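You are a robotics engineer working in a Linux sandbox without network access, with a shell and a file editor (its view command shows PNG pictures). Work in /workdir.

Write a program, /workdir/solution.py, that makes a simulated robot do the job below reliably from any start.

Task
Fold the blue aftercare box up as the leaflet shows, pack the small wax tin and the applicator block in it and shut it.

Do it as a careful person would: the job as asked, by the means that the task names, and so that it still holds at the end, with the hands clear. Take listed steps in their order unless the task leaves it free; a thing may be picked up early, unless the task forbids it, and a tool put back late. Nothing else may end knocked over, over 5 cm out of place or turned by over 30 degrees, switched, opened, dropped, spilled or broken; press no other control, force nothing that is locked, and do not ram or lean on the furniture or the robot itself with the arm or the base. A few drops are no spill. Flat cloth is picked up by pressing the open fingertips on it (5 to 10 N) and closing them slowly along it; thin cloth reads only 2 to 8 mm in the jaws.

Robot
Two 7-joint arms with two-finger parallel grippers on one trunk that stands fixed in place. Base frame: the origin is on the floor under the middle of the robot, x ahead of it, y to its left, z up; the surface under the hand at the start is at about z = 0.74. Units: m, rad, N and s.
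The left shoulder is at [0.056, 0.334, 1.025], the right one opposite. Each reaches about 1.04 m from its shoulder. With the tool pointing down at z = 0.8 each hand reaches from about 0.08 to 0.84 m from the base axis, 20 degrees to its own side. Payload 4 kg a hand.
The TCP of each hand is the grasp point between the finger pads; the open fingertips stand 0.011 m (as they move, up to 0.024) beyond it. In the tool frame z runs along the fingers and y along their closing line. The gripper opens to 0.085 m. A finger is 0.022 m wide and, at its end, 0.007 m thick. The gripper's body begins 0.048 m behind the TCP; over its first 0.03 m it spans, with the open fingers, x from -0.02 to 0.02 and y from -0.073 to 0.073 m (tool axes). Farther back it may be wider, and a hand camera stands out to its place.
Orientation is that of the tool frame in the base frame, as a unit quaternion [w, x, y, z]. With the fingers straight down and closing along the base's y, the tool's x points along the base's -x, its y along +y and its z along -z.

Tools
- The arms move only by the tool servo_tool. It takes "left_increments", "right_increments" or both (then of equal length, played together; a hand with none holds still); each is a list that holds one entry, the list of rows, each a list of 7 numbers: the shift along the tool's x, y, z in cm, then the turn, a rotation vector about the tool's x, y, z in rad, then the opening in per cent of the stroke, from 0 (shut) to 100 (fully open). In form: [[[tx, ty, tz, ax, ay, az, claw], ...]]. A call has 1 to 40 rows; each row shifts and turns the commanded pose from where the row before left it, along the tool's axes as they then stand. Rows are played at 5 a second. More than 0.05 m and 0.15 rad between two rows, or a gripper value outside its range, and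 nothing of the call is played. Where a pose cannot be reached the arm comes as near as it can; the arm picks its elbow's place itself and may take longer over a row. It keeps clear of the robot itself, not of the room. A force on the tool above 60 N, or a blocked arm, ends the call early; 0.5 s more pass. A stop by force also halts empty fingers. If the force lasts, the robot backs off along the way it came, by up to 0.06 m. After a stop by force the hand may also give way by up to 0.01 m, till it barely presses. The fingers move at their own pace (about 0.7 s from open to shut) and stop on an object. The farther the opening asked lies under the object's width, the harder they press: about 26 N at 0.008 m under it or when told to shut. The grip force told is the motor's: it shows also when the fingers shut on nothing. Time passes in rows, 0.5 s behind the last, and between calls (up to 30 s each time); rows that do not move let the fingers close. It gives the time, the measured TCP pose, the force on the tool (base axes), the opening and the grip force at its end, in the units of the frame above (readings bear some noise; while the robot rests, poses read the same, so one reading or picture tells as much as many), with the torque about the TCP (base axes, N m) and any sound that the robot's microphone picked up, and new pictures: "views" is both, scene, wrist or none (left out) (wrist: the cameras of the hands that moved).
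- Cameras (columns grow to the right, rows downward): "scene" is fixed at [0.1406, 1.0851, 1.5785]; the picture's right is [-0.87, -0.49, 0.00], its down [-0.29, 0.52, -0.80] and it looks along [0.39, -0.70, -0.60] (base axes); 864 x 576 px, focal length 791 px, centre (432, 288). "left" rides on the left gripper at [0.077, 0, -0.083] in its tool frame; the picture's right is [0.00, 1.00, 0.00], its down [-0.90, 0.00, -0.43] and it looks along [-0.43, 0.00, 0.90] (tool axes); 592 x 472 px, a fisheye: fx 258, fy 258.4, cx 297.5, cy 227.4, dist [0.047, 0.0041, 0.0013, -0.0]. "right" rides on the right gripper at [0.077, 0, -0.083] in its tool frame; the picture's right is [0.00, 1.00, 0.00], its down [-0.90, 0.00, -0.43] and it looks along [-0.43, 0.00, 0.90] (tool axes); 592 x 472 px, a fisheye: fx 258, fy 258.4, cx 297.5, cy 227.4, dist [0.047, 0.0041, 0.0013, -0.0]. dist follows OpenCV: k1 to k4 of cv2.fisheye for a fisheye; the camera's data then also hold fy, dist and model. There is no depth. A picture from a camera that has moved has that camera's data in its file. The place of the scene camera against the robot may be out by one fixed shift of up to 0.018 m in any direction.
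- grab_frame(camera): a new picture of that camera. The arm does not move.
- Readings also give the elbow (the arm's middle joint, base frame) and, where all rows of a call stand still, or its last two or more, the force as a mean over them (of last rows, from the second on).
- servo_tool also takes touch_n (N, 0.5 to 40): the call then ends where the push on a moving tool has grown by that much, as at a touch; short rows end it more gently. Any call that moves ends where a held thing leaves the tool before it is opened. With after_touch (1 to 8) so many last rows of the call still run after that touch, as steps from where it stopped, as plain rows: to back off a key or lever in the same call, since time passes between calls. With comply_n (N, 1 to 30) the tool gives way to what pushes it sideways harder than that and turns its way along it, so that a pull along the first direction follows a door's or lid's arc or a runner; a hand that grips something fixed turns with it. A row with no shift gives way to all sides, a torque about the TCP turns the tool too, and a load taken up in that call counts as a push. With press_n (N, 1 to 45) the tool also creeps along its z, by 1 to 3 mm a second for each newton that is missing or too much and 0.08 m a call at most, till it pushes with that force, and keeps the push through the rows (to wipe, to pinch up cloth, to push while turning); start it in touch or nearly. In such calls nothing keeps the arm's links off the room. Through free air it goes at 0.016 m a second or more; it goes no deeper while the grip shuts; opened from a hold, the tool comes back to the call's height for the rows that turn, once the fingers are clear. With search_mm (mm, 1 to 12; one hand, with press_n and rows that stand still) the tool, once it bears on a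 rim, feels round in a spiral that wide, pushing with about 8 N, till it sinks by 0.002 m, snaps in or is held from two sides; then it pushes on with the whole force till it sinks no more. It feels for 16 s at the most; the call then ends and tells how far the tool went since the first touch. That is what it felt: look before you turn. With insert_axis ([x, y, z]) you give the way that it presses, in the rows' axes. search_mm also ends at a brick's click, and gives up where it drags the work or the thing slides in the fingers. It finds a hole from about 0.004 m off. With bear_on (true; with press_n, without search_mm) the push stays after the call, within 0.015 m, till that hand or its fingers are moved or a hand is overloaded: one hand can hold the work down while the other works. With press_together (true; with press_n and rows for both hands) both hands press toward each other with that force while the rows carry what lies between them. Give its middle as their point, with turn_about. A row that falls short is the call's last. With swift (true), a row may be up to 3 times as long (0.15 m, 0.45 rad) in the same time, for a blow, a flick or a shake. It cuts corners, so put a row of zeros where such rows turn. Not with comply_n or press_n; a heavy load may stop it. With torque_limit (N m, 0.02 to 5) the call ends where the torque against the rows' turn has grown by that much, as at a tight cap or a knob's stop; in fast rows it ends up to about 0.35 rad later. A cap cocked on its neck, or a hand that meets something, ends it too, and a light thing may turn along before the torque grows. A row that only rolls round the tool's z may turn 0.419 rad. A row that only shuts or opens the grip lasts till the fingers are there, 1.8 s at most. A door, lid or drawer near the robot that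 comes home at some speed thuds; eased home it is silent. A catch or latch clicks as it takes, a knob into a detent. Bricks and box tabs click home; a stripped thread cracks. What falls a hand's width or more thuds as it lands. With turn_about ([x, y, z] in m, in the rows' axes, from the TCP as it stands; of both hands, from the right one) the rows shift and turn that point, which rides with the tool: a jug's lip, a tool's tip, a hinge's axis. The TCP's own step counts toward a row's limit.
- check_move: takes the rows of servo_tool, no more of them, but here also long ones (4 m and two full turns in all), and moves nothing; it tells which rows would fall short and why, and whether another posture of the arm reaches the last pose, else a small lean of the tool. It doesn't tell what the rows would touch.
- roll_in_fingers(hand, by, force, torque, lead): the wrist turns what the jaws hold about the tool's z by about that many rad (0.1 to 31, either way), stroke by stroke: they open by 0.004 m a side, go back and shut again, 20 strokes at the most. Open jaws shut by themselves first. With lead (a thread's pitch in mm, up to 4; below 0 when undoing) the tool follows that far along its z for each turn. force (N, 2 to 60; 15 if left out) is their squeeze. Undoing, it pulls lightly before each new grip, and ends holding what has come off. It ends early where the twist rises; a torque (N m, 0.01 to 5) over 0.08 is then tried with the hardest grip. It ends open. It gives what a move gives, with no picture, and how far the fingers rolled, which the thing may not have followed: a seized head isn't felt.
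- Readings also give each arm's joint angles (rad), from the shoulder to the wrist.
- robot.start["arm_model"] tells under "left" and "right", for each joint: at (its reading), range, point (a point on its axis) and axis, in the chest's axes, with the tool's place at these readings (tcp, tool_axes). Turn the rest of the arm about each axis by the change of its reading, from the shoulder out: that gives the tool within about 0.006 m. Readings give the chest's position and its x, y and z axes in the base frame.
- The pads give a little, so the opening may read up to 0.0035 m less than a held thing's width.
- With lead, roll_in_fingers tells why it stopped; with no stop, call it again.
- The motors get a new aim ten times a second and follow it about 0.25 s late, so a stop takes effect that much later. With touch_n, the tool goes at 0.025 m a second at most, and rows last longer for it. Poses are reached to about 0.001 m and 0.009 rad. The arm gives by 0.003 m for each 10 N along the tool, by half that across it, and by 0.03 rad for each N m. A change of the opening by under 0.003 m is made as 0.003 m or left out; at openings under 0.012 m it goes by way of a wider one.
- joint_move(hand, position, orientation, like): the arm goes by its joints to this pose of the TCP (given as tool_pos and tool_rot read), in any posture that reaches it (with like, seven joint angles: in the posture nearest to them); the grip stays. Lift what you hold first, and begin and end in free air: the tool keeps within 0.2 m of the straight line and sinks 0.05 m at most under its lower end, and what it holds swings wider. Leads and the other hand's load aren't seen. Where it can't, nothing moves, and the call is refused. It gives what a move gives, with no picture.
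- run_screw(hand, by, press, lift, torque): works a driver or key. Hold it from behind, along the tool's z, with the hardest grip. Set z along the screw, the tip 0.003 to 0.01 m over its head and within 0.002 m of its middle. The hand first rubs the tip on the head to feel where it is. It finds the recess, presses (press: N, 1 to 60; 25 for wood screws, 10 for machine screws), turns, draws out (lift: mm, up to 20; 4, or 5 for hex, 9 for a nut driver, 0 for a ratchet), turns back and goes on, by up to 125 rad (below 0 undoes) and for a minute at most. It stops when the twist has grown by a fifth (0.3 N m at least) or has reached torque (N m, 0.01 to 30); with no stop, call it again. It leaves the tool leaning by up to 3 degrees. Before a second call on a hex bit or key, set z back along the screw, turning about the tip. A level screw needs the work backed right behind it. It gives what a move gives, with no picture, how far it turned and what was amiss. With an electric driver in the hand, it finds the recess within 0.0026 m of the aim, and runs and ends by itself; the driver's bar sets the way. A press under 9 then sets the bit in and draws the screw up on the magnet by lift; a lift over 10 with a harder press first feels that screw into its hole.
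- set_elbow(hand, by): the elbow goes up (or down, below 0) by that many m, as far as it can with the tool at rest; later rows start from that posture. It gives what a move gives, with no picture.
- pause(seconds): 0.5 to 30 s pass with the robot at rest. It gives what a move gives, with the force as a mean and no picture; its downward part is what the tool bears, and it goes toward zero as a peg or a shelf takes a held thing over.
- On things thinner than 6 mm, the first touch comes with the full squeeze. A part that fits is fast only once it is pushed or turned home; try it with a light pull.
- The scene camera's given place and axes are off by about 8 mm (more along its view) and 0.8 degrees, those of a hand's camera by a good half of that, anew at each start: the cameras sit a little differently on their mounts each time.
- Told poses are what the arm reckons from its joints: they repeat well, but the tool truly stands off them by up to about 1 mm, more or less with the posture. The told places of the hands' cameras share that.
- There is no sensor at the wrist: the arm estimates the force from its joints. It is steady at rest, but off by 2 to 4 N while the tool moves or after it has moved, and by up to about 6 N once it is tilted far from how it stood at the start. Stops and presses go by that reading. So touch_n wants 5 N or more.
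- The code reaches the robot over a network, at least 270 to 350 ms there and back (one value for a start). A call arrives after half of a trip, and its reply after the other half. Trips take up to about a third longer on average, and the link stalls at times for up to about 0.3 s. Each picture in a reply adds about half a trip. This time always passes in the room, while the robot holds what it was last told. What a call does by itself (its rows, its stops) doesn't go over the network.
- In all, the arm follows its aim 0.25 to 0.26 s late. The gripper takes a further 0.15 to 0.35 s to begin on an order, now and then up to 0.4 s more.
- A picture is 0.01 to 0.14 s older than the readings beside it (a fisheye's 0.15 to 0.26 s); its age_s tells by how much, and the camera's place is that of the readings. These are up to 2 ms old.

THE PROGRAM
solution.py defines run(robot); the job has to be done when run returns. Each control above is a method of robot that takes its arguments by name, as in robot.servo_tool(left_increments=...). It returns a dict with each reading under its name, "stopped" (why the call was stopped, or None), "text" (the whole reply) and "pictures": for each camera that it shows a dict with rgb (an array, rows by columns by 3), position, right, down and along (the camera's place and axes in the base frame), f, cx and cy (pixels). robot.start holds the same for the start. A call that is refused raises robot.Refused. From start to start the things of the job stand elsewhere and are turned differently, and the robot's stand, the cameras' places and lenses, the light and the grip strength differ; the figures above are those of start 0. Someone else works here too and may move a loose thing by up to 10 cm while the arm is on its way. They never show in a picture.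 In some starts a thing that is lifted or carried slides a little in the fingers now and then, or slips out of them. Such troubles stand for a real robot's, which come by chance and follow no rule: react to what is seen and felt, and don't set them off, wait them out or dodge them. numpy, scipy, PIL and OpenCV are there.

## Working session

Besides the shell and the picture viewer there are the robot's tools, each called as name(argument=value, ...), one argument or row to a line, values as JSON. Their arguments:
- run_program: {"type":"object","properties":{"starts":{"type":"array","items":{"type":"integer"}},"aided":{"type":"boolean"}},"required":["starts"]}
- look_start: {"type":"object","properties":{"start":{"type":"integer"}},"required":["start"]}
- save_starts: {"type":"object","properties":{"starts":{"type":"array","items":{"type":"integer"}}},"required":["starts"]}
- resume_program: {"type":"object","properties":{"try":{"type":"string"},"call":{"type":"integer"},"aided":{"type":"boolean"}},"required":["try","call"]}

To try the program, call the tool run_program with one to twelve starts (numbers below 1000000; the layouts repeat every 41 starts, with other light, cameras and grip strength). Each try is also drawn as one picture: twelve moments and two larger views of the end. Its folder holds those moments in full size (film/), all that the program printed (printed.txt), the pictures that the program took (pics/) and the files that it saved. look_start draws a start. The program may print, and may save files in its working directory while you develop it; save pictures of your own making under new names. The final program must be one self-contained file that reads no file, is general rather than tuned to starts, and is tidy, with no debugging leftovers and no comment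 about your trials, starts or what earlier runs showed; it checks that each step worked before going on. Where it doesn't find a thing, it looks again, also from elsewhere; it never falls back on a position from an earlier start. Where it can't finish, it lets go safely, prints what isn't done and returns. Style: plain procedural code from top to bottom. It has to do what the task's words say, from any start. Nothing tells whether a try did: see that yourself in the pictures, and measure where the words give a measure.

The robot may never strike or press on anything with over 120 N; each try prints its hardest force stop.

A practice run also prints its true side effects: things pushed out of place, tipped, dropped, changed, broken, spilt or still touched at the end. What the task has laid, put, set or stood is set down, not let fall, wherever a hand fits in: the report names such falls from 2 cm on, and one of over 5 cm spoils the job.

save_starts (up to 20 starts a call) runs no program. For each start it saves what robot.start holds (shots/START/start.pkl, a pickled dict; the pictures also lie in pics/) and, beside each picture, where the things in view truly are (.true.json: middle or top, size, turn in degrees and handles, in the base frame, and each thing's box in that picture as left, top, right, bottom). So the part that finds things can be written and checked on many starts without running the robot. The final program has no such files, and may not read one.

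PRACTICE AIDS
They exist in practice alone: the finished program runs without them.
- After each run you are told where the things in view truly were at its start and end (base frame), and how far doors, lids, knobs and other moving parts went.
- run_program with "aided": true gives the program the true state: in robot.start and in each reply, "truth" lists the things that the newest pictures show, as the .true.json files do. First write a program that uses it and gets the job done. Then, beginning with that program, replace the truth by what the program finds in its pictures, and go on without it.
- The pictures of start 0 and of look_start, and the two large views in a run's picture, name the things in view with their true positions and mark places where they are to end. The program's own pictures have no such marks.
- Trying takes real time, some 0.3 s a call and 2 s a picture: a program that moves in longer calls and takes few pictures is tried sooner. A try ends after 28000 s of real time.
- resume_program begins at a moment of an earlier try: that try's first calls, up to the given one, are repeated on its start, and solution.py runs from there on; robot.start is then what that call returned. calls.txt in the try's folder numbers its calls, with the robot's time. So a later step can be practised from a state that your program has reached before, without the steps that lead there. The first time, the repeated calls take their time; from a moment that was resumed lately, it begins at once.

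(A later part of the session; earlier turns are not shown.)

```bash
cd /workdir && dev/l 73.17 "^84 " 8 150; ls runs/073_start17/film; python3 - <<'E'
from PIL import Image
im=Image.open('/workdir/runs/073_start17/film.png'); im.crop((0,400,1280,1000)).save('/workdir/dev/m.png')
E
```

```text
/workdir/runs/073_start17
84 352s clear_hands F[26.4 -77.5 43.5] e[1.4 2 9.8] f[1 0 4] o63.2/1 hold[0.8 38.1][3 0 28] 
85 353s let_go<clear_hands F[27.3 -78.2 54.4] e[0.9 -0.7 0.9] f[-1 -3 0] o62.1/0 hold[0.8 38.1][3 -1 28] 
86 355s clear_hands F[26.8 -81.9 113.4] e[0.4 -0.4 0] f[-1 -1 -2] o67.7/0 hold[0.8 38.1][2 0 28] 
87 357s clear_hands F[26.8 -82.2 260.7] e[0.4 -0.7 0.7] f[-1 0 -4] o58.0/0 hold[0.8 38.1][3 -1 28] 
88 358s let_go<clear_hands B[-0.5 39.2 36.9] e[-1.2 1.2 -1.8] f[2 0 -3] o0.0/25 
89 360s clear_hands B[1.2 61.6 93.4] e[0.5 1 -0.9] f[2 1 -3] o0.0/25 
90 362s clear_hands B[0 61.3 259.7] e[-0.8 0.7 -0.3] f[1 1 -3] o0.0/25 
== lock_front at call 90 [474.4 203.8] -3.7
00_0s.png
01_26s.png
02_55s.png
03_79s.png
04_99s.png
05_134s.png
06_162s.png
07_204s.png
08_246s.png
09_298s.png
10_372s.png
11_417s.png
```

View /workdir/dev/m.png

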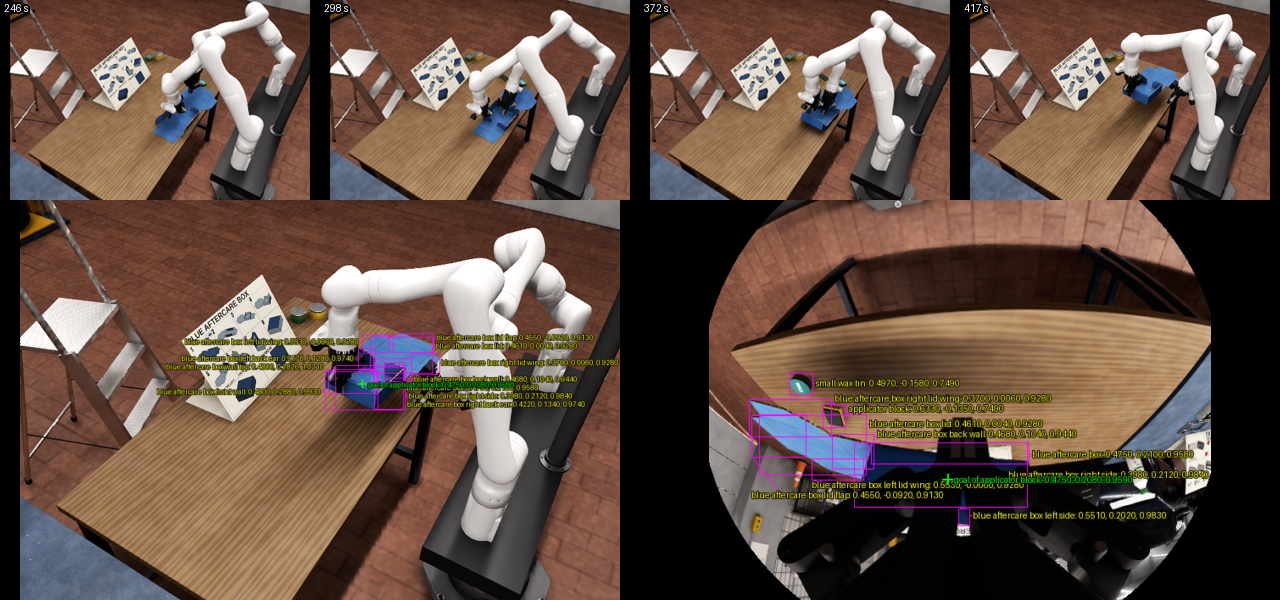

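```bash
cd /workdir && wc -l src/*.py && cat src/a_head.py src/b_move.py
```

```text
  133 src/a_head.py
  242 src/b_move.py
  191 src/c_see.py
  172 src/d_room.py
  157 src/e_setout.py
  288 src/f_fold.py
  157 src/g_pack.py
 1340 total
"""Fold the blue aftercare box as the leaflet shows, pack the tin and the block, and shut it.

Lengths are in mm and angles in degrees. Moves are written in the box frame: its origin is on
the table under the middle of the box floor, y points to the lid, x away from the robot, z up.
The hand at the box's front end is F, the one at its lid end is B.
"""
import re
from types import SimpleNamespace

import cv2
import numpy as np
from scipy.spatial import cKDTree
from scipy.spatial.transform import Rotation

TABLE = 740.0
SHOULDER = {'left': np.array([60.0, 334.0, 1025.0]), 'right': np.array([60.0, -334.0, 1025.0])}
WRIST_BEHIND_TCP = 310.0
WRIST_REACH = 722.0
DOWN = np.diag([-1.0, 1.0, -1.0])
STAY = (None, None, None)
SIDES = (-1, 1)
TRIES = 4

F, B = 'right', 'left'
box = SimpleNamespace(origin=np.array([0.0, 0.0, TABLE]), axes=np.eye(3), angle={})
arms = SimpleNamespace(robot=None, reading=None, aim={}, holder=None, clicks=0)
mount = {'left': np.zeros(6), 'right': np.zeros(6), 'scene': np.zeros(6)}
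room = SimpleNamespace(inside=None, clear=None, things={})


class Trouble(Exception):
    """A step did not come out as it should."""


def vec(*values):
    return np.array(values, float)


def cos(a):
    return np.cos(np.radians(a))


def sin(a):
    return np.sin(np.radians(a))


def turn(axis, a=1.0):
    return cv2.Rodrigues(np.radians(np.asarray(axis, float) * a))[0]


def rx(a):
    return turn((1, 0, 0), a)


def ry(a):
    return turn((0, 1, 0), a)


def rz(a):
    return turn((0, 0, 1), a)


def heading(v):
    return np.degrees(np.arctan2(v[1], v[0]))


def wrap(a, period=360):
    return (a + period / 2) % period - period / 2


# ---------------------------------------------------------------- the card

def card_panels():
    """Each panel of the flat blank: parent, a point on its crease, crease axis, outline."""
    def strip(y0, w0, y1, w1):
        return [(-w0, y0), (w0, y0), (w1, y1), (-w1, y1)]

    panels = {'floor': (None, (0, 0), (1, 0), strip(-81.6, 76.5, 81.6, 76.5))}
    for name, parent, y0, w0, y1, w1 in (
            ('front', 'floor', -81.6, 77.5, -132.5, 77.5), ('top', 'front', -132.5, 74, -139.3, 74),
            ('inner', 'top', -139.3, 74, -189.5, 71), ('back', 'floor', 81.7, 75, 132.7, 75),
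            ('lid', 'back', 132.7, 72, 285.6, 72), ('flap', 'lid', 285.6, 67, 327.5, 56)):
        panels[name] = (parent, (0, y0), (np.sign(y0), 0), strip(y0, w0, y1, w1))
    for s in SIDES:
        side = [(76.5, -78.2), (76.5, 78.2), (127.5, 78.2), (127.5, -78.2)]
        wing = [(72, 279), (72, 136), (91, 146), (105, 163), (115, 188), (115, 261)]
        panels['side', s] = ('floor', (s * 76.5, 0), (0, -s), [(s * x, y) for x, y in side])
        panels['wing', s] = ('lid', (s * 72, 0), (0, -s), [(s * x, y) for x, y in wing])
        for e, tip in ((-1, 138.5), (1, 137)):
            ear = [(79, 78.2), (125.5, 78.2), (125.5, 118), (115, tip), (79, tip)]
            panels['ear', s, e] = (('side', s), (0, e * 78.2), (e, 0), [(s * x, e * y) for x, y in ear])
    return panels


def card_edges():
    """Points along all panel borders: panel number, place, outward normal, and if it is a cut."""
    rows = []
    for number, (name, (_, _, _, outline)) in enumerate(PANELS.items()):
        corners = np.array(outline, float)
        creases = [p for key, p in PANELS.items() if p[0] == name or key == name != 'floor']
        for a, b in zip(corners, np.roll(corners, -1, 0)):
            length = np.linalg.norm(b - a)
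            out = vec(b[1] - a[1], a[0] - b[0]) / length
            out *= np.sign(out @ (a - corners.mean(0)))
            cut = not any(abs(out @ axis) < 0.01 and abs(out @ (a - point)) < 2
                          for _, point, axis, _ in creases)
            count = int(length / 6)
            rows += [(number, *(a + (b - a) * (i + 1) / (count + 1)), 1.5, *out, 0, cut)
                     for i in range(count)]
    rows = np.array(rows)
    return rows[:, 0].astype(int), rows[:, 1:4], rows[:, 4:7], rows[:, 7] > 0


PANELS = card_panels()
EDGE_PANEL, EDGE_POINT, EDGE_OUT, EDGE_CUT = card_edges()


def panel_places(origin, axes, angle):
    """The turn and shift that take each panel from the flat blank to the base frame."""
    places = {None: (axes, origin)}
    for name, (parent, point, axis, _) in PANELS.items():
        rot, shift = places[parent]
        pivot = vec(*point, 1.5)
        fold = turn((*axis, 0), angle.get(name, 0))
        places[name] = (rot @ fold, shift + rot @ (pivot - fold @ pivot))
    return np.array([places[n][0] for n in PANELS]), np.array([places[n][1] for n in PANELS])


def on_lid(back, lid, x, along, off):
    """The point that lies so far along the lid from its crease and so far off its inner side."""
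    return vec(x, 81.7, 1.5) + rx(back) @ (vec(0, 51, 0) + rx(lid) @ vec(0, along, off))


# ---------------------------------------------------------------- moving

ACROSS = rz(180) @ DOWN  # jaws close along the box's y, camera on the far side
TOE = (11, 0, 0)  # the edge of the shut fingertips on the camera's side
HEEL = (-11, 0, 0)


def end_of(hand):
    return -1 if hand == F else 1


def outward(hand, lean=0, tilt=0):
    """Jaws close along the box's x; the camera and the lean are toward the hand's own end."""
    return rx(-end_of(hand) * lean) @ ry(tilt) @ rz(-end_of(hand) * 90) @ DOWN


def tip_length(gap):
    """How far the fingertips stand beyond the TCP at this opening."""
    return 24 - 54.8 * (0.993 - np.sqrt(1 - (0.12 + gap / 159) ** 2))


def at(point, rot, gap, spot=(0, 0, 0)):
    """The pose that puts this spot of the fingertips on the point."""
    return vec(*point) - rot @ (vec(*spot) + (0, 0, tip_length(gap))), rot, gap


def jaws(gap):
    return [(None, None, gap), STAY, STAY, STAY]


def dwell(seconds):
    """Keep still; a bent crease takes some seconds to set."""
    return [STAY] * (5 * seconds)


def to_base(point):
    return box.origin + np.asarray(point) @ box.axes.T


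def to_box(point):
    return (np.asarray(point) - box.origin) @ box.axes


def mirror():
    return np.diag([1, np.sign(np.linalg.det(box.axes)), 1])


def measured(hand):
    w, x, y, z = arms.reading[hand + '_tool_rot']
    return np.array(arms.reading[hand + '_tool_pos']) * 1000, Rotation.from_quat([x, y, z, w]).as_matrix()


def opening(hand):
    return arms.reading[hand + '_opening'] * 1000


def holds(hand):
    return arms.reading[hand + '_finger_force'] > 4 and opening(hand) > 1.5


def force(hand):
    return np.array(arms.reading[hand + '_force']) @ box.axes


def aimed(hand):
    return to_box(arms.aim[hand][0])


def yielded(hand):
    """How far what the hand touches keeps it from where it is aimed."""
    return to_box(measured(hand)[0]) - aimed(hand)


def lean_and_spin(hand, rot):
    """Split an orientation into its lean and its spin, within the range of the hand's last joint."""
    axis = np.cross((0, 0, -1), rot[:, 2])
    size = np.linalg.norm(axis) + 1e-12
    lean = axis / size * np.degrees(np.arctan2(size, -rot[2, 2]))
    middle = 145 if hand == 'left' else -145
    return lean, middle + wrap(heading((turn(-lean) @ rot @ DOWN)[:, 0]) - middle)


def trace(hand, waypoints, step):
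    """Cut a path into poses of the base frame, one for each row."""
    place, rot, gap = arms.aim[hand]
    lean, spin = lean_and_spin(hand, rot)
    poses = []
    for point, rot, new_gap in waypoints:
        new_place = place if point is None else to_base(point)
        new_lean, new_spin = (lean, spin) if rot is None else lean_and_spin(hand, box.axes @ rot @ mirror())
        gap = gap if new_gap is None else new_gap
        swing = np.linalg.norm(new_lean - lean) + abs(new_spin - spin)
        count = int(max(np.linalg.norm(new_place - place) / step, swing / 8.3)) + 1
        for t in np.linspace(0, 1, count + 1)[1:]:
            between = turn(lean + (new_lean - lean) * t) @ rz(spin + (new_spin - spin) * t) @ DOWN
            poses.append((place + (new_place - place) * t, between, gap))
        place, lean, spin = new_place, new_lean, new_spin
    return poses


def rows_for(hand, poses):
    rows = []
    for pose in poses:
        place, rot, _ = arms.aim[hand]
        swing = Rotation.from_matrix(rot.T @ pose[1]).as_rotvec()
        rows.append(vec(*rot.T @ (pose[0] - place) / 10, *swing, min(100, pose[2] / 0.85)).tolist())
        arms.aim[hand] = pose
    return rows


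def play(paths, step=35, carrying=False, **options):
    """Move the hands along their paths together; a hand that holds the box down keeps its push."""
    if arms.holder:
        paths = {arms.holder: [STAY], **paths}
    poses = {hand: trace(hand, path, step) for hand, path in paths.items()}
    count = max(map(len, poses.values()))
    poses = {hand: part + part[-1:] * (count - len(part)) for hand, part in poses.items()}
    done = 0
    while done < count:
        rows = {hand + '_increments': [rows_for(hand, part[done:done + 40])] for hand, part in poses.items()}
        try:
            arms.reading = arms.robot.servo_tool(**rows, **options)
            text = arms.reading['text']
            arms.clicks += sum(line.count('click') for line in text.splitlines() if line.startswith('heard'))
            stopped = arms.reading['stopped'] or ''.join(re.findall('.*out of reach.*', text))
        except arms.robot.Refused as refusal:
            stopped = f'a move was refused: {refusal}'
        if not stopped:
            done += 40
            continue
        row = re.search(r'row (\d+)', stopped)
        done = min(count, done + (int(row[1]) if row else 1))
        for hand, part in poses.items():
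            arms.aim[hand] = (*measured(hand), part[done - 1][2])
        if 'as was asked' in stopped:
            return arms.reading
        if carrying or 'left the tool' not in stopped:
            raise Trouble(stopped)
        rest = {hand: [(to_box(p), box.axes.T @ r @ mirror(), gap) for p, r, gap in part[done - 1:]]
                for hand, part in poses.items()}
        return play(rest, step, **options)
    return arms.reading


def go(hand, *waypoints, **options):
    return play({hand: waypoints}, **options)


def above(hand, height):
    """The waypoint with the TCP at least so high: straight up, or as near to that as the arm reaches."""
    place, rot, _ = arms.aim[hand]
    place = vec(*place[:2], max(place[2], TABLE + height))
    arm = place - WRIST_BEHIND_TCP * rot[:, 2] - SHOULDER[hand]
    share = np.sqrt(max(0, (WRIST_REACH - 5) ** 2 - arm[2] ** 2)) / np.linalg.norm(arm[:2])
    return to_box(place - vec(*arm[:2], 0) * max(0, 1 - share)), None, None


def bear(hand, push):
    """Press down with about this force, by aiming under what the fingertips nearly touch."""
    arm = (measured(hand)[0] - SHOULDER[hand])[:2]
    length = np.linalg.norm(arm)
    sag = vec(*(-0.33 * arm / length), -1) @ box.axes
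    softness = 0.25 + 1.3e-6 * length ** 2
    push = min(push, 25 / softness)
    unloaded = force(hand)
    go(hand, (aimed(hand) - (0, 0, 4), None, None),
       (aimed(hand) - (0, 0, 4) + 0.8 * push * softness * sag, None, None), STAY, step=4)
    felt = force(hand) - unloaded
    depth = vec(felt[0], felt[1], 0) / 1.45 + (push - felt[2]) * softness * sag - yielded(hand)
    depth *= min(1, 27 / np.linalg.norm(depth))
    go(hand, (aimed(hand) + yielded(hand) + depth, None, None), STAY, step=4)
    arms.holder = hand
    if force(hand)[2] - unloaded[2] < 0.5 * push:
        raise Trouble('the fingertips found nothing to press on')


def let_go(hand, height):
    """Ease off whatever push the hand has, then lift it."""
    here = aimed(hand) + yielded(hand)
    if arms.holder == hand:
        arms.holder = None
    go(hand, (here, None, None), (vec(here[0], here[1], max(here[2] + 10, height)), None, None), step=12)


def drag(hand, path, push):
    """Follow a path with the fingertips pressed on what they touch, then lift them off."""
    go(hand, *dwell(1), *path, STAY, step=8, press_n=push)
    go(hand, (aimed(hand) + yielded(hand) * (1, 1, 0) + (0, 0, 20), None, None),
       (aimed(hand) + (0, 0, 75), None, None), STAY, step=15)
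    arms.aim[hand] = (*measured(hand), arms.aim[hand][2])


def hold_floor(hand, y, push, lean):
    rot = outward(hand, lean)
    go(hand, above(hand, 100), at((0, y, 75), rot, 0, TOE), STAY, at((0, y, 7), rot, 0, TOE))
    bear(hand, push)
    if (aimed(hand) + yielded(hand))[2] > 36:
        raise Trouble('the fingertips did not get down to the floor of the box')


def base_pose(x, y, height, spin, gap):
    """An upright pose over a place of the base frame."""
    return at(to_box((x, y, TABLE + height)), box.axes.T @ rz(spin) @ DOWN @ mirror(), gap)


def unwind(hand):
    """Bring the arm into the posture from which its wrist can make all the turns of the job."""
    side = np.sign(SHOULDER[hand][1])
    x, y, z, w = Rotation.from_matrix(rz(side * 90) @ DOWN).as_quat()
    for place in ((0.44, side * 0.3, 1.06), (0.38, side * 0.45, 1.12)):
        try:
            arms.reading = arms.robot.joint_move(hand=hand, position=list(place), orientation=[w, x, y, z],
                                                 like=[-0.4, 0.4, -0.6, 1.5, 0.25, 1.4, 1.35])
        except arms.robot.Refused:
            continue
        arms.aim[hand] = (*measured(hand), arms.aim[hand][2])
        if not arms.reading['stopped']:
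            return
    raise Trouble(f'the {hand} arm did not get into its working posture')


def stand_aside(hand):
    spin = lean_and_spin(hand, arms.aim[hand][1])[1]
    go(hand, above(hand, 260), base_pose(330, 1.35 * SHOULDER[hand][1], 260, spin, 60), step=45)


def clear_hands():
    """Draw both hands back from the work; a thing in the jaws is first set down."""
    for hand in sorted(SHOULDER, key=lambda name: name == arms.holder):
        try:
            if holds(hand) and opening(hand) > 30 and arms.aim[hand][2] > 30:
                go(hand, (vec(*aimed(hand)[:2], 22), None, None), step=5, touch_n=8)
            if holds(hand):
                go(hand, *jaws(opening(hand) + 22))
            let_go(hand, 0)
            backward = -arms.aim[hand][1][:, 2] @ box.axes
            go(hand, (aimed(hand) + 60 * backward, None, None), step=15)
            go(hand, above(hand, 260))
        except Trouble as trouble:
            print(f'The {hand} hand could not draw back fully: {trouble}')
```

```bash
cd /workdir && cat src/c_see.py src/d_room.py
```

```text
# ---------------------------------------------------------------- seeing the card

def views_of(reply):
    views = []
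    for name, picture in reply['pictures'].items():
        rgb = cv2.GaussianBlur(np.asarray(picture['rgb'], np.float32), (0, 0), 0.6)
        red, blue = rgb[..., 0], rgb[..., 2]
        views.append(SimpleNamespace(
            name=name, data=picture, rgb=rgb, blue=(blue - red) / (blue + red + 20),
            place=np.array(picture['position']) * 1000,
            axes=np.array([picture['right'], picture['down'], picture['along']]).T))
    return views


def look(*cameras):
    return [view for camera in cameras for view in views_of(arms.robot.grab_frame(camera=camera))]


def camera_pose(view, error=None):
    error = mount[view.name] if error is None else error
    return view.place + view.axes @ error[:3], view.axes @ turn(error[3:])


def project(view, points, error=None):
    place, axes = camera_pose(view, error)
    x, y, z = np.moveaxis((points - place) @ axes, -1, 0)
    lens = view.data
    if lens.get('model') == 'fisheye':
        r = np.hypot(x, y) + 1e-9
        t = np.arctan2(r, z)
        scale = t * (1 + sum(k * t ** (2 * i + 2) for i, k in enumerate(lens['dist']))) / r
    else:
        scale = 1 / np.maximum(z, 1)
    return np.stack([lens['cx'] + lens['f'] * scale * x,
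                     lens['cy'] + lens.get('fy', lens['f']) * scale * y], -1)


def sample(image, pixels):
    return cv2.remap(image, pixels.astype(np.float32), None, cv2.INTER_LINEAR)


def covered(eye, points, places, reach):
    """Which lines from the eye to the edge points meet another panel before this far past them."""
    hit = np.zeros(len(points), bool)
    distance = np.linalg.norm(points - eye, axis=1)
    for number, (rot, shift, panel) in enumerate(zip(*places, PANELS.values())):
        start, way = (eye - shift) @ rot, (points - eye) @ rot
        corners = np.array(panel[3], float)
        border = np.roll(corners, -1, 0) - corners
        for level in (0, 3):
            t = (level - start[2]) / (way[:, 2] + 1e-9)
            d = (start[:2] + t[:, None] * way[:, :2])[:, None] - corners
            side = d[..., 0] * border[:, 1] - d[..., 1] * border[:, 0]
            within = (side > 0).all(1) | (side < 0).all(1)
            hit |= within & (EDGE_PANEL != number) & (t > 0) & ((t - 1) * distance < reach)
    return hit


def match_edges(view, places, width):
    """Pair the card's visible edges with steps from blue to tan or wood up to width mm away."""
    eye = camera_pose(view)[0]
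    rot, shift = places[0][EDGE_PANEL], places[1][EDGE_PANEL]
    to_eye = eye - np.einsum('nij,nj->ni', rot, EDGE_POINT) - shift
    distance = np.linalg.norm(to_eye, axis=1)
    to_eye /= distance[:, None]
    facing = (rot[:, :, 2] * to_eye).sum(1)
    flat = EDGE_POINT + np.outer(np.sign(facing), (0, 0, 1.5)) + EDGE_OUT * ~EDGE_CUT[:, None]
    point = np.einsum('nij,nj->ni', rot, flat) + shift
    out = np.einsum('nij,nj->ni', rot, EDGE_OUT)
    pixel = project(view, point)
    normal = (project(view, point + np.cross(out, rot[:, :, 2])) - pixel)[:, ::-1] * (1, -1)
    normal /= np.linalg.norm(normal, axis=1, keepdims=True) + 1e-9
    normal *= np.sign((normal * (project(view, point + out) - pixel)).sum(1))[:, None]
    shown = (abs(facing) > 0.08) & ~covered(eye, point, places, -2.5)
    shown &= EDGE_CUT & ((out * to_eye).sum(1) > 0.35) | ~covered(eye, point + 4 * out, places, 1e4)

    per_mm = view.data['f'] / distance
    span = int(min(60, width * per_mm.max())) + 5
    steps = np.arange(-span, span + 1)
    across = pixel[:, None] + steps[:, None] * normal[:, None]
    blue, tint = sample(view.blue, across), sample(view.rgb, across) @ (-1, 0, 1)
    runs = np.lib.stride_tricks.sliding_window_view(blue, 6, axis=1)
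    before, after = runs[..., 2], runs[..., 3]
    step = (before > 0) & (after <= 0) & (runs[..., :3].max(2) > 0.18) & (runs[..., 3:].min(2) < -0.08)
    offset = np.where(step, steps[2:-3] - 0.15 + before / (abs(before - after) + 1e-9), 1e3)
    offset = offset[np.arange(len(offset)), abs(offset).argmin(1)]
    found = shown & (abs(offset) < np.maximum(width * per_mm, 1.5))
    bare = sample(view.rgb, project(view, point - 4 * out)[None])[0] @ (1, 0, -1.15) > 20
    plain = ((tint > 20 + 0.4 * tint[:, [span]]) | (abs(steps) > (width + 3) * per_mm[:, None])).all(1)
    return SimpleNamespace(found=found, missing=shown & ~found & (bare | plain), flat=flat, normal=normal,
                           pixel=pixel + offset[:, None] * normal, per_mm=per_mm, off=offset / per_mm)


def fit(views, creases=(), cameras=(), widths=(14, 8, 5, 3)):
    """Refine the box's place, these creases and these camera mounts; tell if the model fits."""
    spread = np.array([30, 30, 10] + [20] * len(creases) + [8, 8, 15, 1.5, 1.5, 1.5] * len(cameras))

    def state(x):
        angle = {**box.angle, **{name: x[3 + i] + box.angle.get(name, 0) for i, name in enumerate(creases)}}
        errors = {**mount, **dict(zip(cameras, x[3 + len(creases):].reshape(-1, 6)))}
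        return box.origin + (x[0], x[1], 0), rz(x[2]) @ box.axes, angle, errors

    def misfit(x):
        *pose, errors = state(x)
        rots, shifts = panel_places(*pose)
        parts = []
        for view, m in zip(views, matches):
            k = m.found
            point = np.einsum('nij,nj->ni', rots[EDGE_PANEL[k]], m.flat[k]) + shifts[EDGE_PANEL[k]]
            miss = ((project(view, point, errors[view.name]) - m.pixel[k]) * m.normal[k]).sum(1)
            parts.append(miss / m.per_mm[k])
        return np.concatenate(parts)

    x, old_mount = np.zeros(len(spread)), dict(mount)
    for width in np.repeat(widths, 2):
        places = panel_places(*state(x)[:3])
        mount.update(state(x)[3])
        matches = [match_edges(view, places, width) for view in views]
        miss = misfit(x)
        slope = np.array([misfit(x + 0.1 * unit) - miss for unit in np.eye(len(x))]).T * 10
        change = np.zeros(len(x))
        for _ in range(5):
            weighted = slope.T / (1 + ((miss + slope @ change) * 3 / width) ** 2) / 4
            change = -np.linalg.solve(weighted @ slope + np.diag(spread ** -2.0),
                                      weighted @ miss + x / spread ** 2)
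        x = x + change
    found = sum(m.found.sum() for m in matches)
    good = found >= 25 and sum(m.missing.sum() for m in matches) < 0.2 * found
    mount.update(state(x)[3] if good else old_mount)
    if good:
        box.origin, box.axes, box.angle = state(x)[:3]
    return good


def read_crease(views, name):
    """Measure the angle of one crease."""
    def agreement(angle):
        places = panel_places(box.origin, box.axes, {**box.angle, name: angle})
        matches = [match_edges(view, places, 4) for view in views]
        return sum((1 - np.minimum(m.off[m.found] ** 2, 16) / 32).sum() - m.missing.sum() for m in matches)

    box.angle[name] = max(range(-60 if name[0] == 'ear' else 0, 118, 3),
                          key=lambda angle: agreement(angle) - abs(angle - box.angle.get(name, 0)) / 50)


def watch(hand, *waypoints):
    """Move, come to rest in free air and take pictures; a drift of the hand's aim is taken up there."""
    views = views_of(go(hand, *waypoints, STAY, STAY, views='wrist'))
    (place, rot, gap), (true_place, true_rot) = arms.aim[hand], measured(hand)
    share = 1.0 if np.linalg.norm(true_place - place) > 3 else 0.5
    drift = Rotation.from_matrix(true_rot @ rot.T).as_rotvec(degrees=True)
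    arms.aim[hand] = place + (true_place - place) * share, turn(drift, share) @ rot, gap
    return views


def search_box(views):
    """Find the box, folded as it is, within 12 cm of where it was."""
    places = panel_places(box.origin, box.axes, box.angle)
    rot, shift = places[0][EDGE_PANEL], places[1][EDGE_PANEL]
    pairs = np.array([np.einsum('nij,nj->ni', rot, EDGE_POINT + off * EDGE_OUT) + shift for off in (-8, 9)])
    shifts = vec(*[(x, y, 0) for x in range(-120, 121, 8) for y in range(-120, 121, 8)])
    yaws = np.arange(-30, 31, 3)
    scores = -np.add.outer(abs(yaws) / 5, np.linalg.norm(shifts, axis=1) / 20)
    for view in views:
        rim = pairs[:, ~covered(camera_pose(view)[0], pairs[1], places, 1e4)][:, ::2] - box.origin
        for row, yaw in zip(scores, yaws):
            inner, outer = project(view, (rim @ rz(yaw).T)[:, None] + box.origin + shifts[:, None])
            row += ((sample(view.blue, inner) > 0.1) & (sample(view.blue, outer) < 0)).sum(1)
    i, j = np.unravel_index(scores.argmax(), scores.shape)
    box.origin, box.axes = box.origin + shifts[j], rz(yaws[i]) @ box.axes


def inspect(views, *creases, cameras=()):
    """Bring the box's place and these creases up to date."""
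    origin, axes, angle = box.origin, box.axes, box.angle
    for wide in (False, True):
        box.angle = dict(angle)
        if wide:
            search_box(views)
        fit(views)
        for name in creases:
            read_crease(views, name)
        if fit(views, creases, cameras):
            break
    else:
        box.origin, box.axes, box.angle = origin, axes, angle
        raise Trouble('the box does not look as it should')
    if arms.holder and np.linalg.norm(box.origin - origin) > 18:
        raise Trouble('the box has moved from under the hand')


# ---------------------------------------------------------------- the table and the loose things

CELL = 4
MAP_CORNER = vec(60, -760)
MAP = np.stack(np.meshgrid(np.arange(290), np.arange(440), indexing='ij'), -1) * CELL + MAP_CORNER
SIZE = {'tin': (56, 56), 'block': (80, 50)}
RADIUS = {'tin': 28, 'block': 46}
GRIPPER_ROW = 310  # below this row a hand's camera sees mostly its own gripper
OUTLINE = EDGE_POINT[EDGE_CUT][::4, :2]


def from_above(view, image, grid, height):
    return sample(image, project(view, np.dstack([grid, np.full(grid.shape[:2], TABLE + height)])))


def disc(cells):
    return cv2.getStructuringElement(cv2.MORPH_ELLIPSE, (cells, cells))


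def footprint(origin, axes, shape, corner):
    """The cells of a map that the flat blank covers."""
    mask = np.zeros(shape, np.uint8)
    for panel in PANELS.values():
        cells = (origin[:2] + np.array(panel[3]) @ axes[:2, :2].T - corner) / CELL
        cv2.fillConvexPoly(mask, np.round(cells[:, ::-1]).astype(np.int32), 1)
    return mask


def on_map(field, points):
    cells = np.clip(np.round((points - MAP_CORNER) / CELL).astype(int), 0, np.array(field.shape) - 1)
    return field[cells[..., 0], cells[..., 1]]


def depth_in(mask):
    """The distance to the border of a region, negative outside it."""
    mask = mask.astype(np.uint8)
    return CELL * (cv2.distanceTransform(mask, cv2.DIST_L2, 5).clip(0, 999)
                   - cv2.distanceTransform(1 - mask, cv2.DIST_L2, 5).clip(0, 999))


def find_blank(views):
    """Search the whole table for the flat blank, and true the hands' cameras on it."""
    blue = np.array([from_above(view, view.blue, MAP, 3) for view in views])
    votes = np.clip((blue > 0.2).sum(0) - (blue < -0.08).sum(0), -1, 1).astype(np.float32)
    guesses = []
    for yaw in range(0, 360, 4):
        shape = footprint(vec(0, 0), rz(yaw), (191, 191), vec(-95, -95) * CELL)
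        score = cv2.filter2D(votes, -1, 2.0 * shape - cv2.dilate(shape, disc(13)), borderType=cv2.BORDER_CONSTANT)
        guesses.append((score.max() / shape.sum(), yaw, *MAP.reshape(-1, 2)[score.argmax()]))
    best = max(guesses)
    opposite = max(guess for guess in guesses if abs(wrap(guess[1] - best[1])) > 150)
    near = [view for view in views if view.name != 'scene']
    for score, yaw, x, y in (best, opposite):
        box.origin, box.axes = vec(x, y, TABLE), rz(yaw) @ np.diag([1 if cos(yaw) > 0 else -1, 1, 1])
        if score > 0.6 and fit(near, cameras=tuple(SHOULDER), widths=(20, 12, 8, 5, 3)):
            return True
    return False


def find_thing(views, name, grid=MAP):
    """The place and heading of the tin or the block, or None, from the nearest picture that shows it."""
    cell = grid[1, 0, 0] - grid[0, 0, 0]
    length, width = SIZE[name]
    sightings = []
    for view in views:
        red, green, blue = np.moveaxis(from_above(view, view.rgb, grid, 17) + 8, -1, 0)
        if name == 'tin':
            mask = (green > 1.15 * red) & (green > 0.86 * blue) & (blue > 0.78 * green)
        else:
            light = np.percentile(view.rgb[::4, ::4].max(2), 85)
            mask = (abs(np.log(blue / red) - 0.04) < 0.32) & (green < 0.72 * light) & (green > 0.16 * light)
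        yellow = (green > 2 * blue) & (red > green)
        mask = cv2.morphologyEx(mask.astype(np.uint8), cv2.MORPH_OPEN, disc(3 if cell > 2 else 7))
        for contour in cv2.findContours(mask, cv2.RETR_LIST, cv2.CHAIN_APPROX_NONE)[0]:
            border = grid[contour[:, 0, 1], contour[:, 0, 0]].astype(np.float32)
            middle, (a, b), yaw = cv2.minAreaRect(border)
            fill = cv2.contourArea(cv2.convexHull(border)) / max(a * b, 1)
            error = max(abs(max(a, b) + cell - length), abs(min(a, b) + cell - width))
            distance = np.linalg.norm(view.place - (*middle, TABLE))
            if error > 7 + distance / 70 or abs(fill - (0.79 if name == 'tin' else 0.95)) > 0.12:
                continue
            if view.name != 'scene' and project(view, vec(*middle, TABLE + 17))[1] > GRIPPER_ROW:
                continue
            if room.inside is not None and on_map(room.inside, vec(*middle)) < -30:
                continue
            apart = np.linalg.norm(grid - middle, axis=2)
            if name == 'block' and grid is MAP and yellow[apart < 70].sum() * cell ** 2 < 60:
                continue
            if name == 'tin' and red[apart < 15].max() < np.median(red[apart < 25]) + 25:
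                continue
            sightings.append((distance + 20 * error, vec(*middle), yaw if a > b else yaw + 90))
    if not sightings:
        return None
    _, room.things[name], yaw = min(sightings, key=lambda entry: entry[0])
    return room.things[name], yaw


def map_table(views):
    """Find the table's border, and what stands on it besides the blank and the two things."""
    blank = footprint(box.origin, box.axes, MAP.shape[:2], MAP_CORNER)
    ring = abs(depth_in(blank) + 35) < 15
    votes = np.zeros(MAP.shape[:2])
    for view in views:
        red, green, blue = np.moveaxis(np.log(cv2.blur(from_above(view, view.rgb, MAP, 0), (3, 3)) + 4), -1, 0)
        warmth = red - blue
        warm = (warmth > 0.15) & (red > 3.7)
        if (ring & warm).sum() < 100:
            continue
        redness = red - green - 0.35 * warmth
        bright = warm & (warmth > 0.55 * np.median(warmth[ring & warm]))
        wood = abs(redness - np.median(redness[ring & warm])) < 0.06
        votes += bright * np.where(wood, 1, -0.7) * (0.6 if view.name == 'scene' else 1)
    known = depth_in(blank) > -14
    for name, place in room.things.items():
        known |= np.linalg.norm(MAP - place, axis=2) < RADIUS[name] + 18
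    wood = cv2.morphologyEx((votes > 0).astype(np.uint8), cv2.MORPH_OPEN, disc(7))
    labels = cv2.connectedComponents(wood | known)[1]
    table = np.zeros_like(wood)
    cv2.fillConvexPoly(table, cv2.convexHull(cv2.findNonZero(wood * (labels == labels[blank > 0][0]))), 1)
    room.inside = depth_in(table)
    taken = (room.inside > 25) & (votes <= 0) & ~known
    room.clear = -depth_in(cv2.morphologyEx(taken.astype(np.uint8), cv2.MORPH_OPEN, disc(7)))


# The farthest places of the wrists, the room that the hands sweep, and where the fingertips
# come down on the table while the box is folded, all in the box frame.
FRONT_WRISTS = vec((30, -82, 350), (-5, -116, 420), (100, -175, 340), (82, -125, 305), (156, -230, 225),
                   (0, -125, 375), (0, 38, 345))
BACK_WRISTS = vec((192, 118, 325), (208, 160, 315), (98, 495, 465), (0, 82, 525), (0, 620, 280),
                  (-220, -78, 350), (0, 50, 375))
SWEPT = vec(*[(x, y) for x in (-150, 0, 120, 240) for y in range(-40, 161, 50)],
            *[(x, y) for x in (-120, 0, 100, 190) for y in (-150, -100, 210, 260, 310)],
            *[(x, y) for x in (-60, 20, 95) for y in (-270, -210, 360, 410, 450)])
LANDINGS = vec(*[(s * x, y) for s in SIDES for x in (150, 190) for y in (10, 55)],
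               (0, -210), (0, -240), (0, 350), (0, 375))


def choose_workplace():
    """Where both arms reach all of the blank with room to work; also the way there as outlines."""
    best = None
    spots = MAP[70:160:2, 130:320:2].reshape(-1, 1, 2)
    start_yaw = heading(box.axes[:, 0])
    for yaw in [*range(-24, 25, 4), np.clip(start_yaw, -24, 24)]:
        def placed(points, share=1.0):
            axes = rz((yaw - start_yaw) * share) @ box.axes
            return box.origin[:2] + (spots - box.origin[:2]) * share + points[:, :2] @ axes[:2, :2].T

        def lack(room_left):
            return np.maximum(-room_left, 0).max(1)

        moved = np.linalg.norm(spots[:, 0] - box.origin[:2], axis=1) + 2 * abs(yaw - start_yaw)
        cost = 0.1 * moved + 0.8 * abs(yaw)
        for hand, wrists in ((F, FRONT_WRISTS), (B, BACK_WRISTS)):
            spare = WRIST_REACH - np.hypot(np.linalg.norm(placed(wrists) - SHOULDER[hand][:2], axis=2),
                                           wrists[:, 2] + TABLE - SHOULDER[hand][2])
            cost += 20 * lack(spare) + 0.7 * lack(spare - 30)
        cost += 20 * lack(on_map(room.inside, placed(vec((0, 45), (0, -45), (-30, -80)))) - 30)
        cost += 1.5 * lack(on_map(room.inside, placed(vec(*PANELS['floor'][3]))) - 15)
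        cost += 0.7 * lack(on_map(room.inside, placed(vec((0, -195), (0, 335)))) - 15)
        clear = on_map(room.clear, placed(SWEPT))
        cost += 10 * lack(clear - 10) + 0.5 * lack(clear - 40)
        way = np.concatenate([placed(OUTLINE, share) for share in (0.3, 0.65, 1)] + [placed(LANDINGS)], 1)
        cost += 5 * lack(on_map(room.clear, way) - 5)
        for name, place in room.things.items():
            overlap = lack(np.linalg.norm(way - place, axis=2) - RADIUS[name] - 10)
            cost += 30 * (overlap > 0) + 0.3 * overlap
        i = cost.argmin()
        if best is None or cost[i] < best[0]:
            best = cost[i], spots[i, 0], yaw, way[i]
    return best[1:]
```

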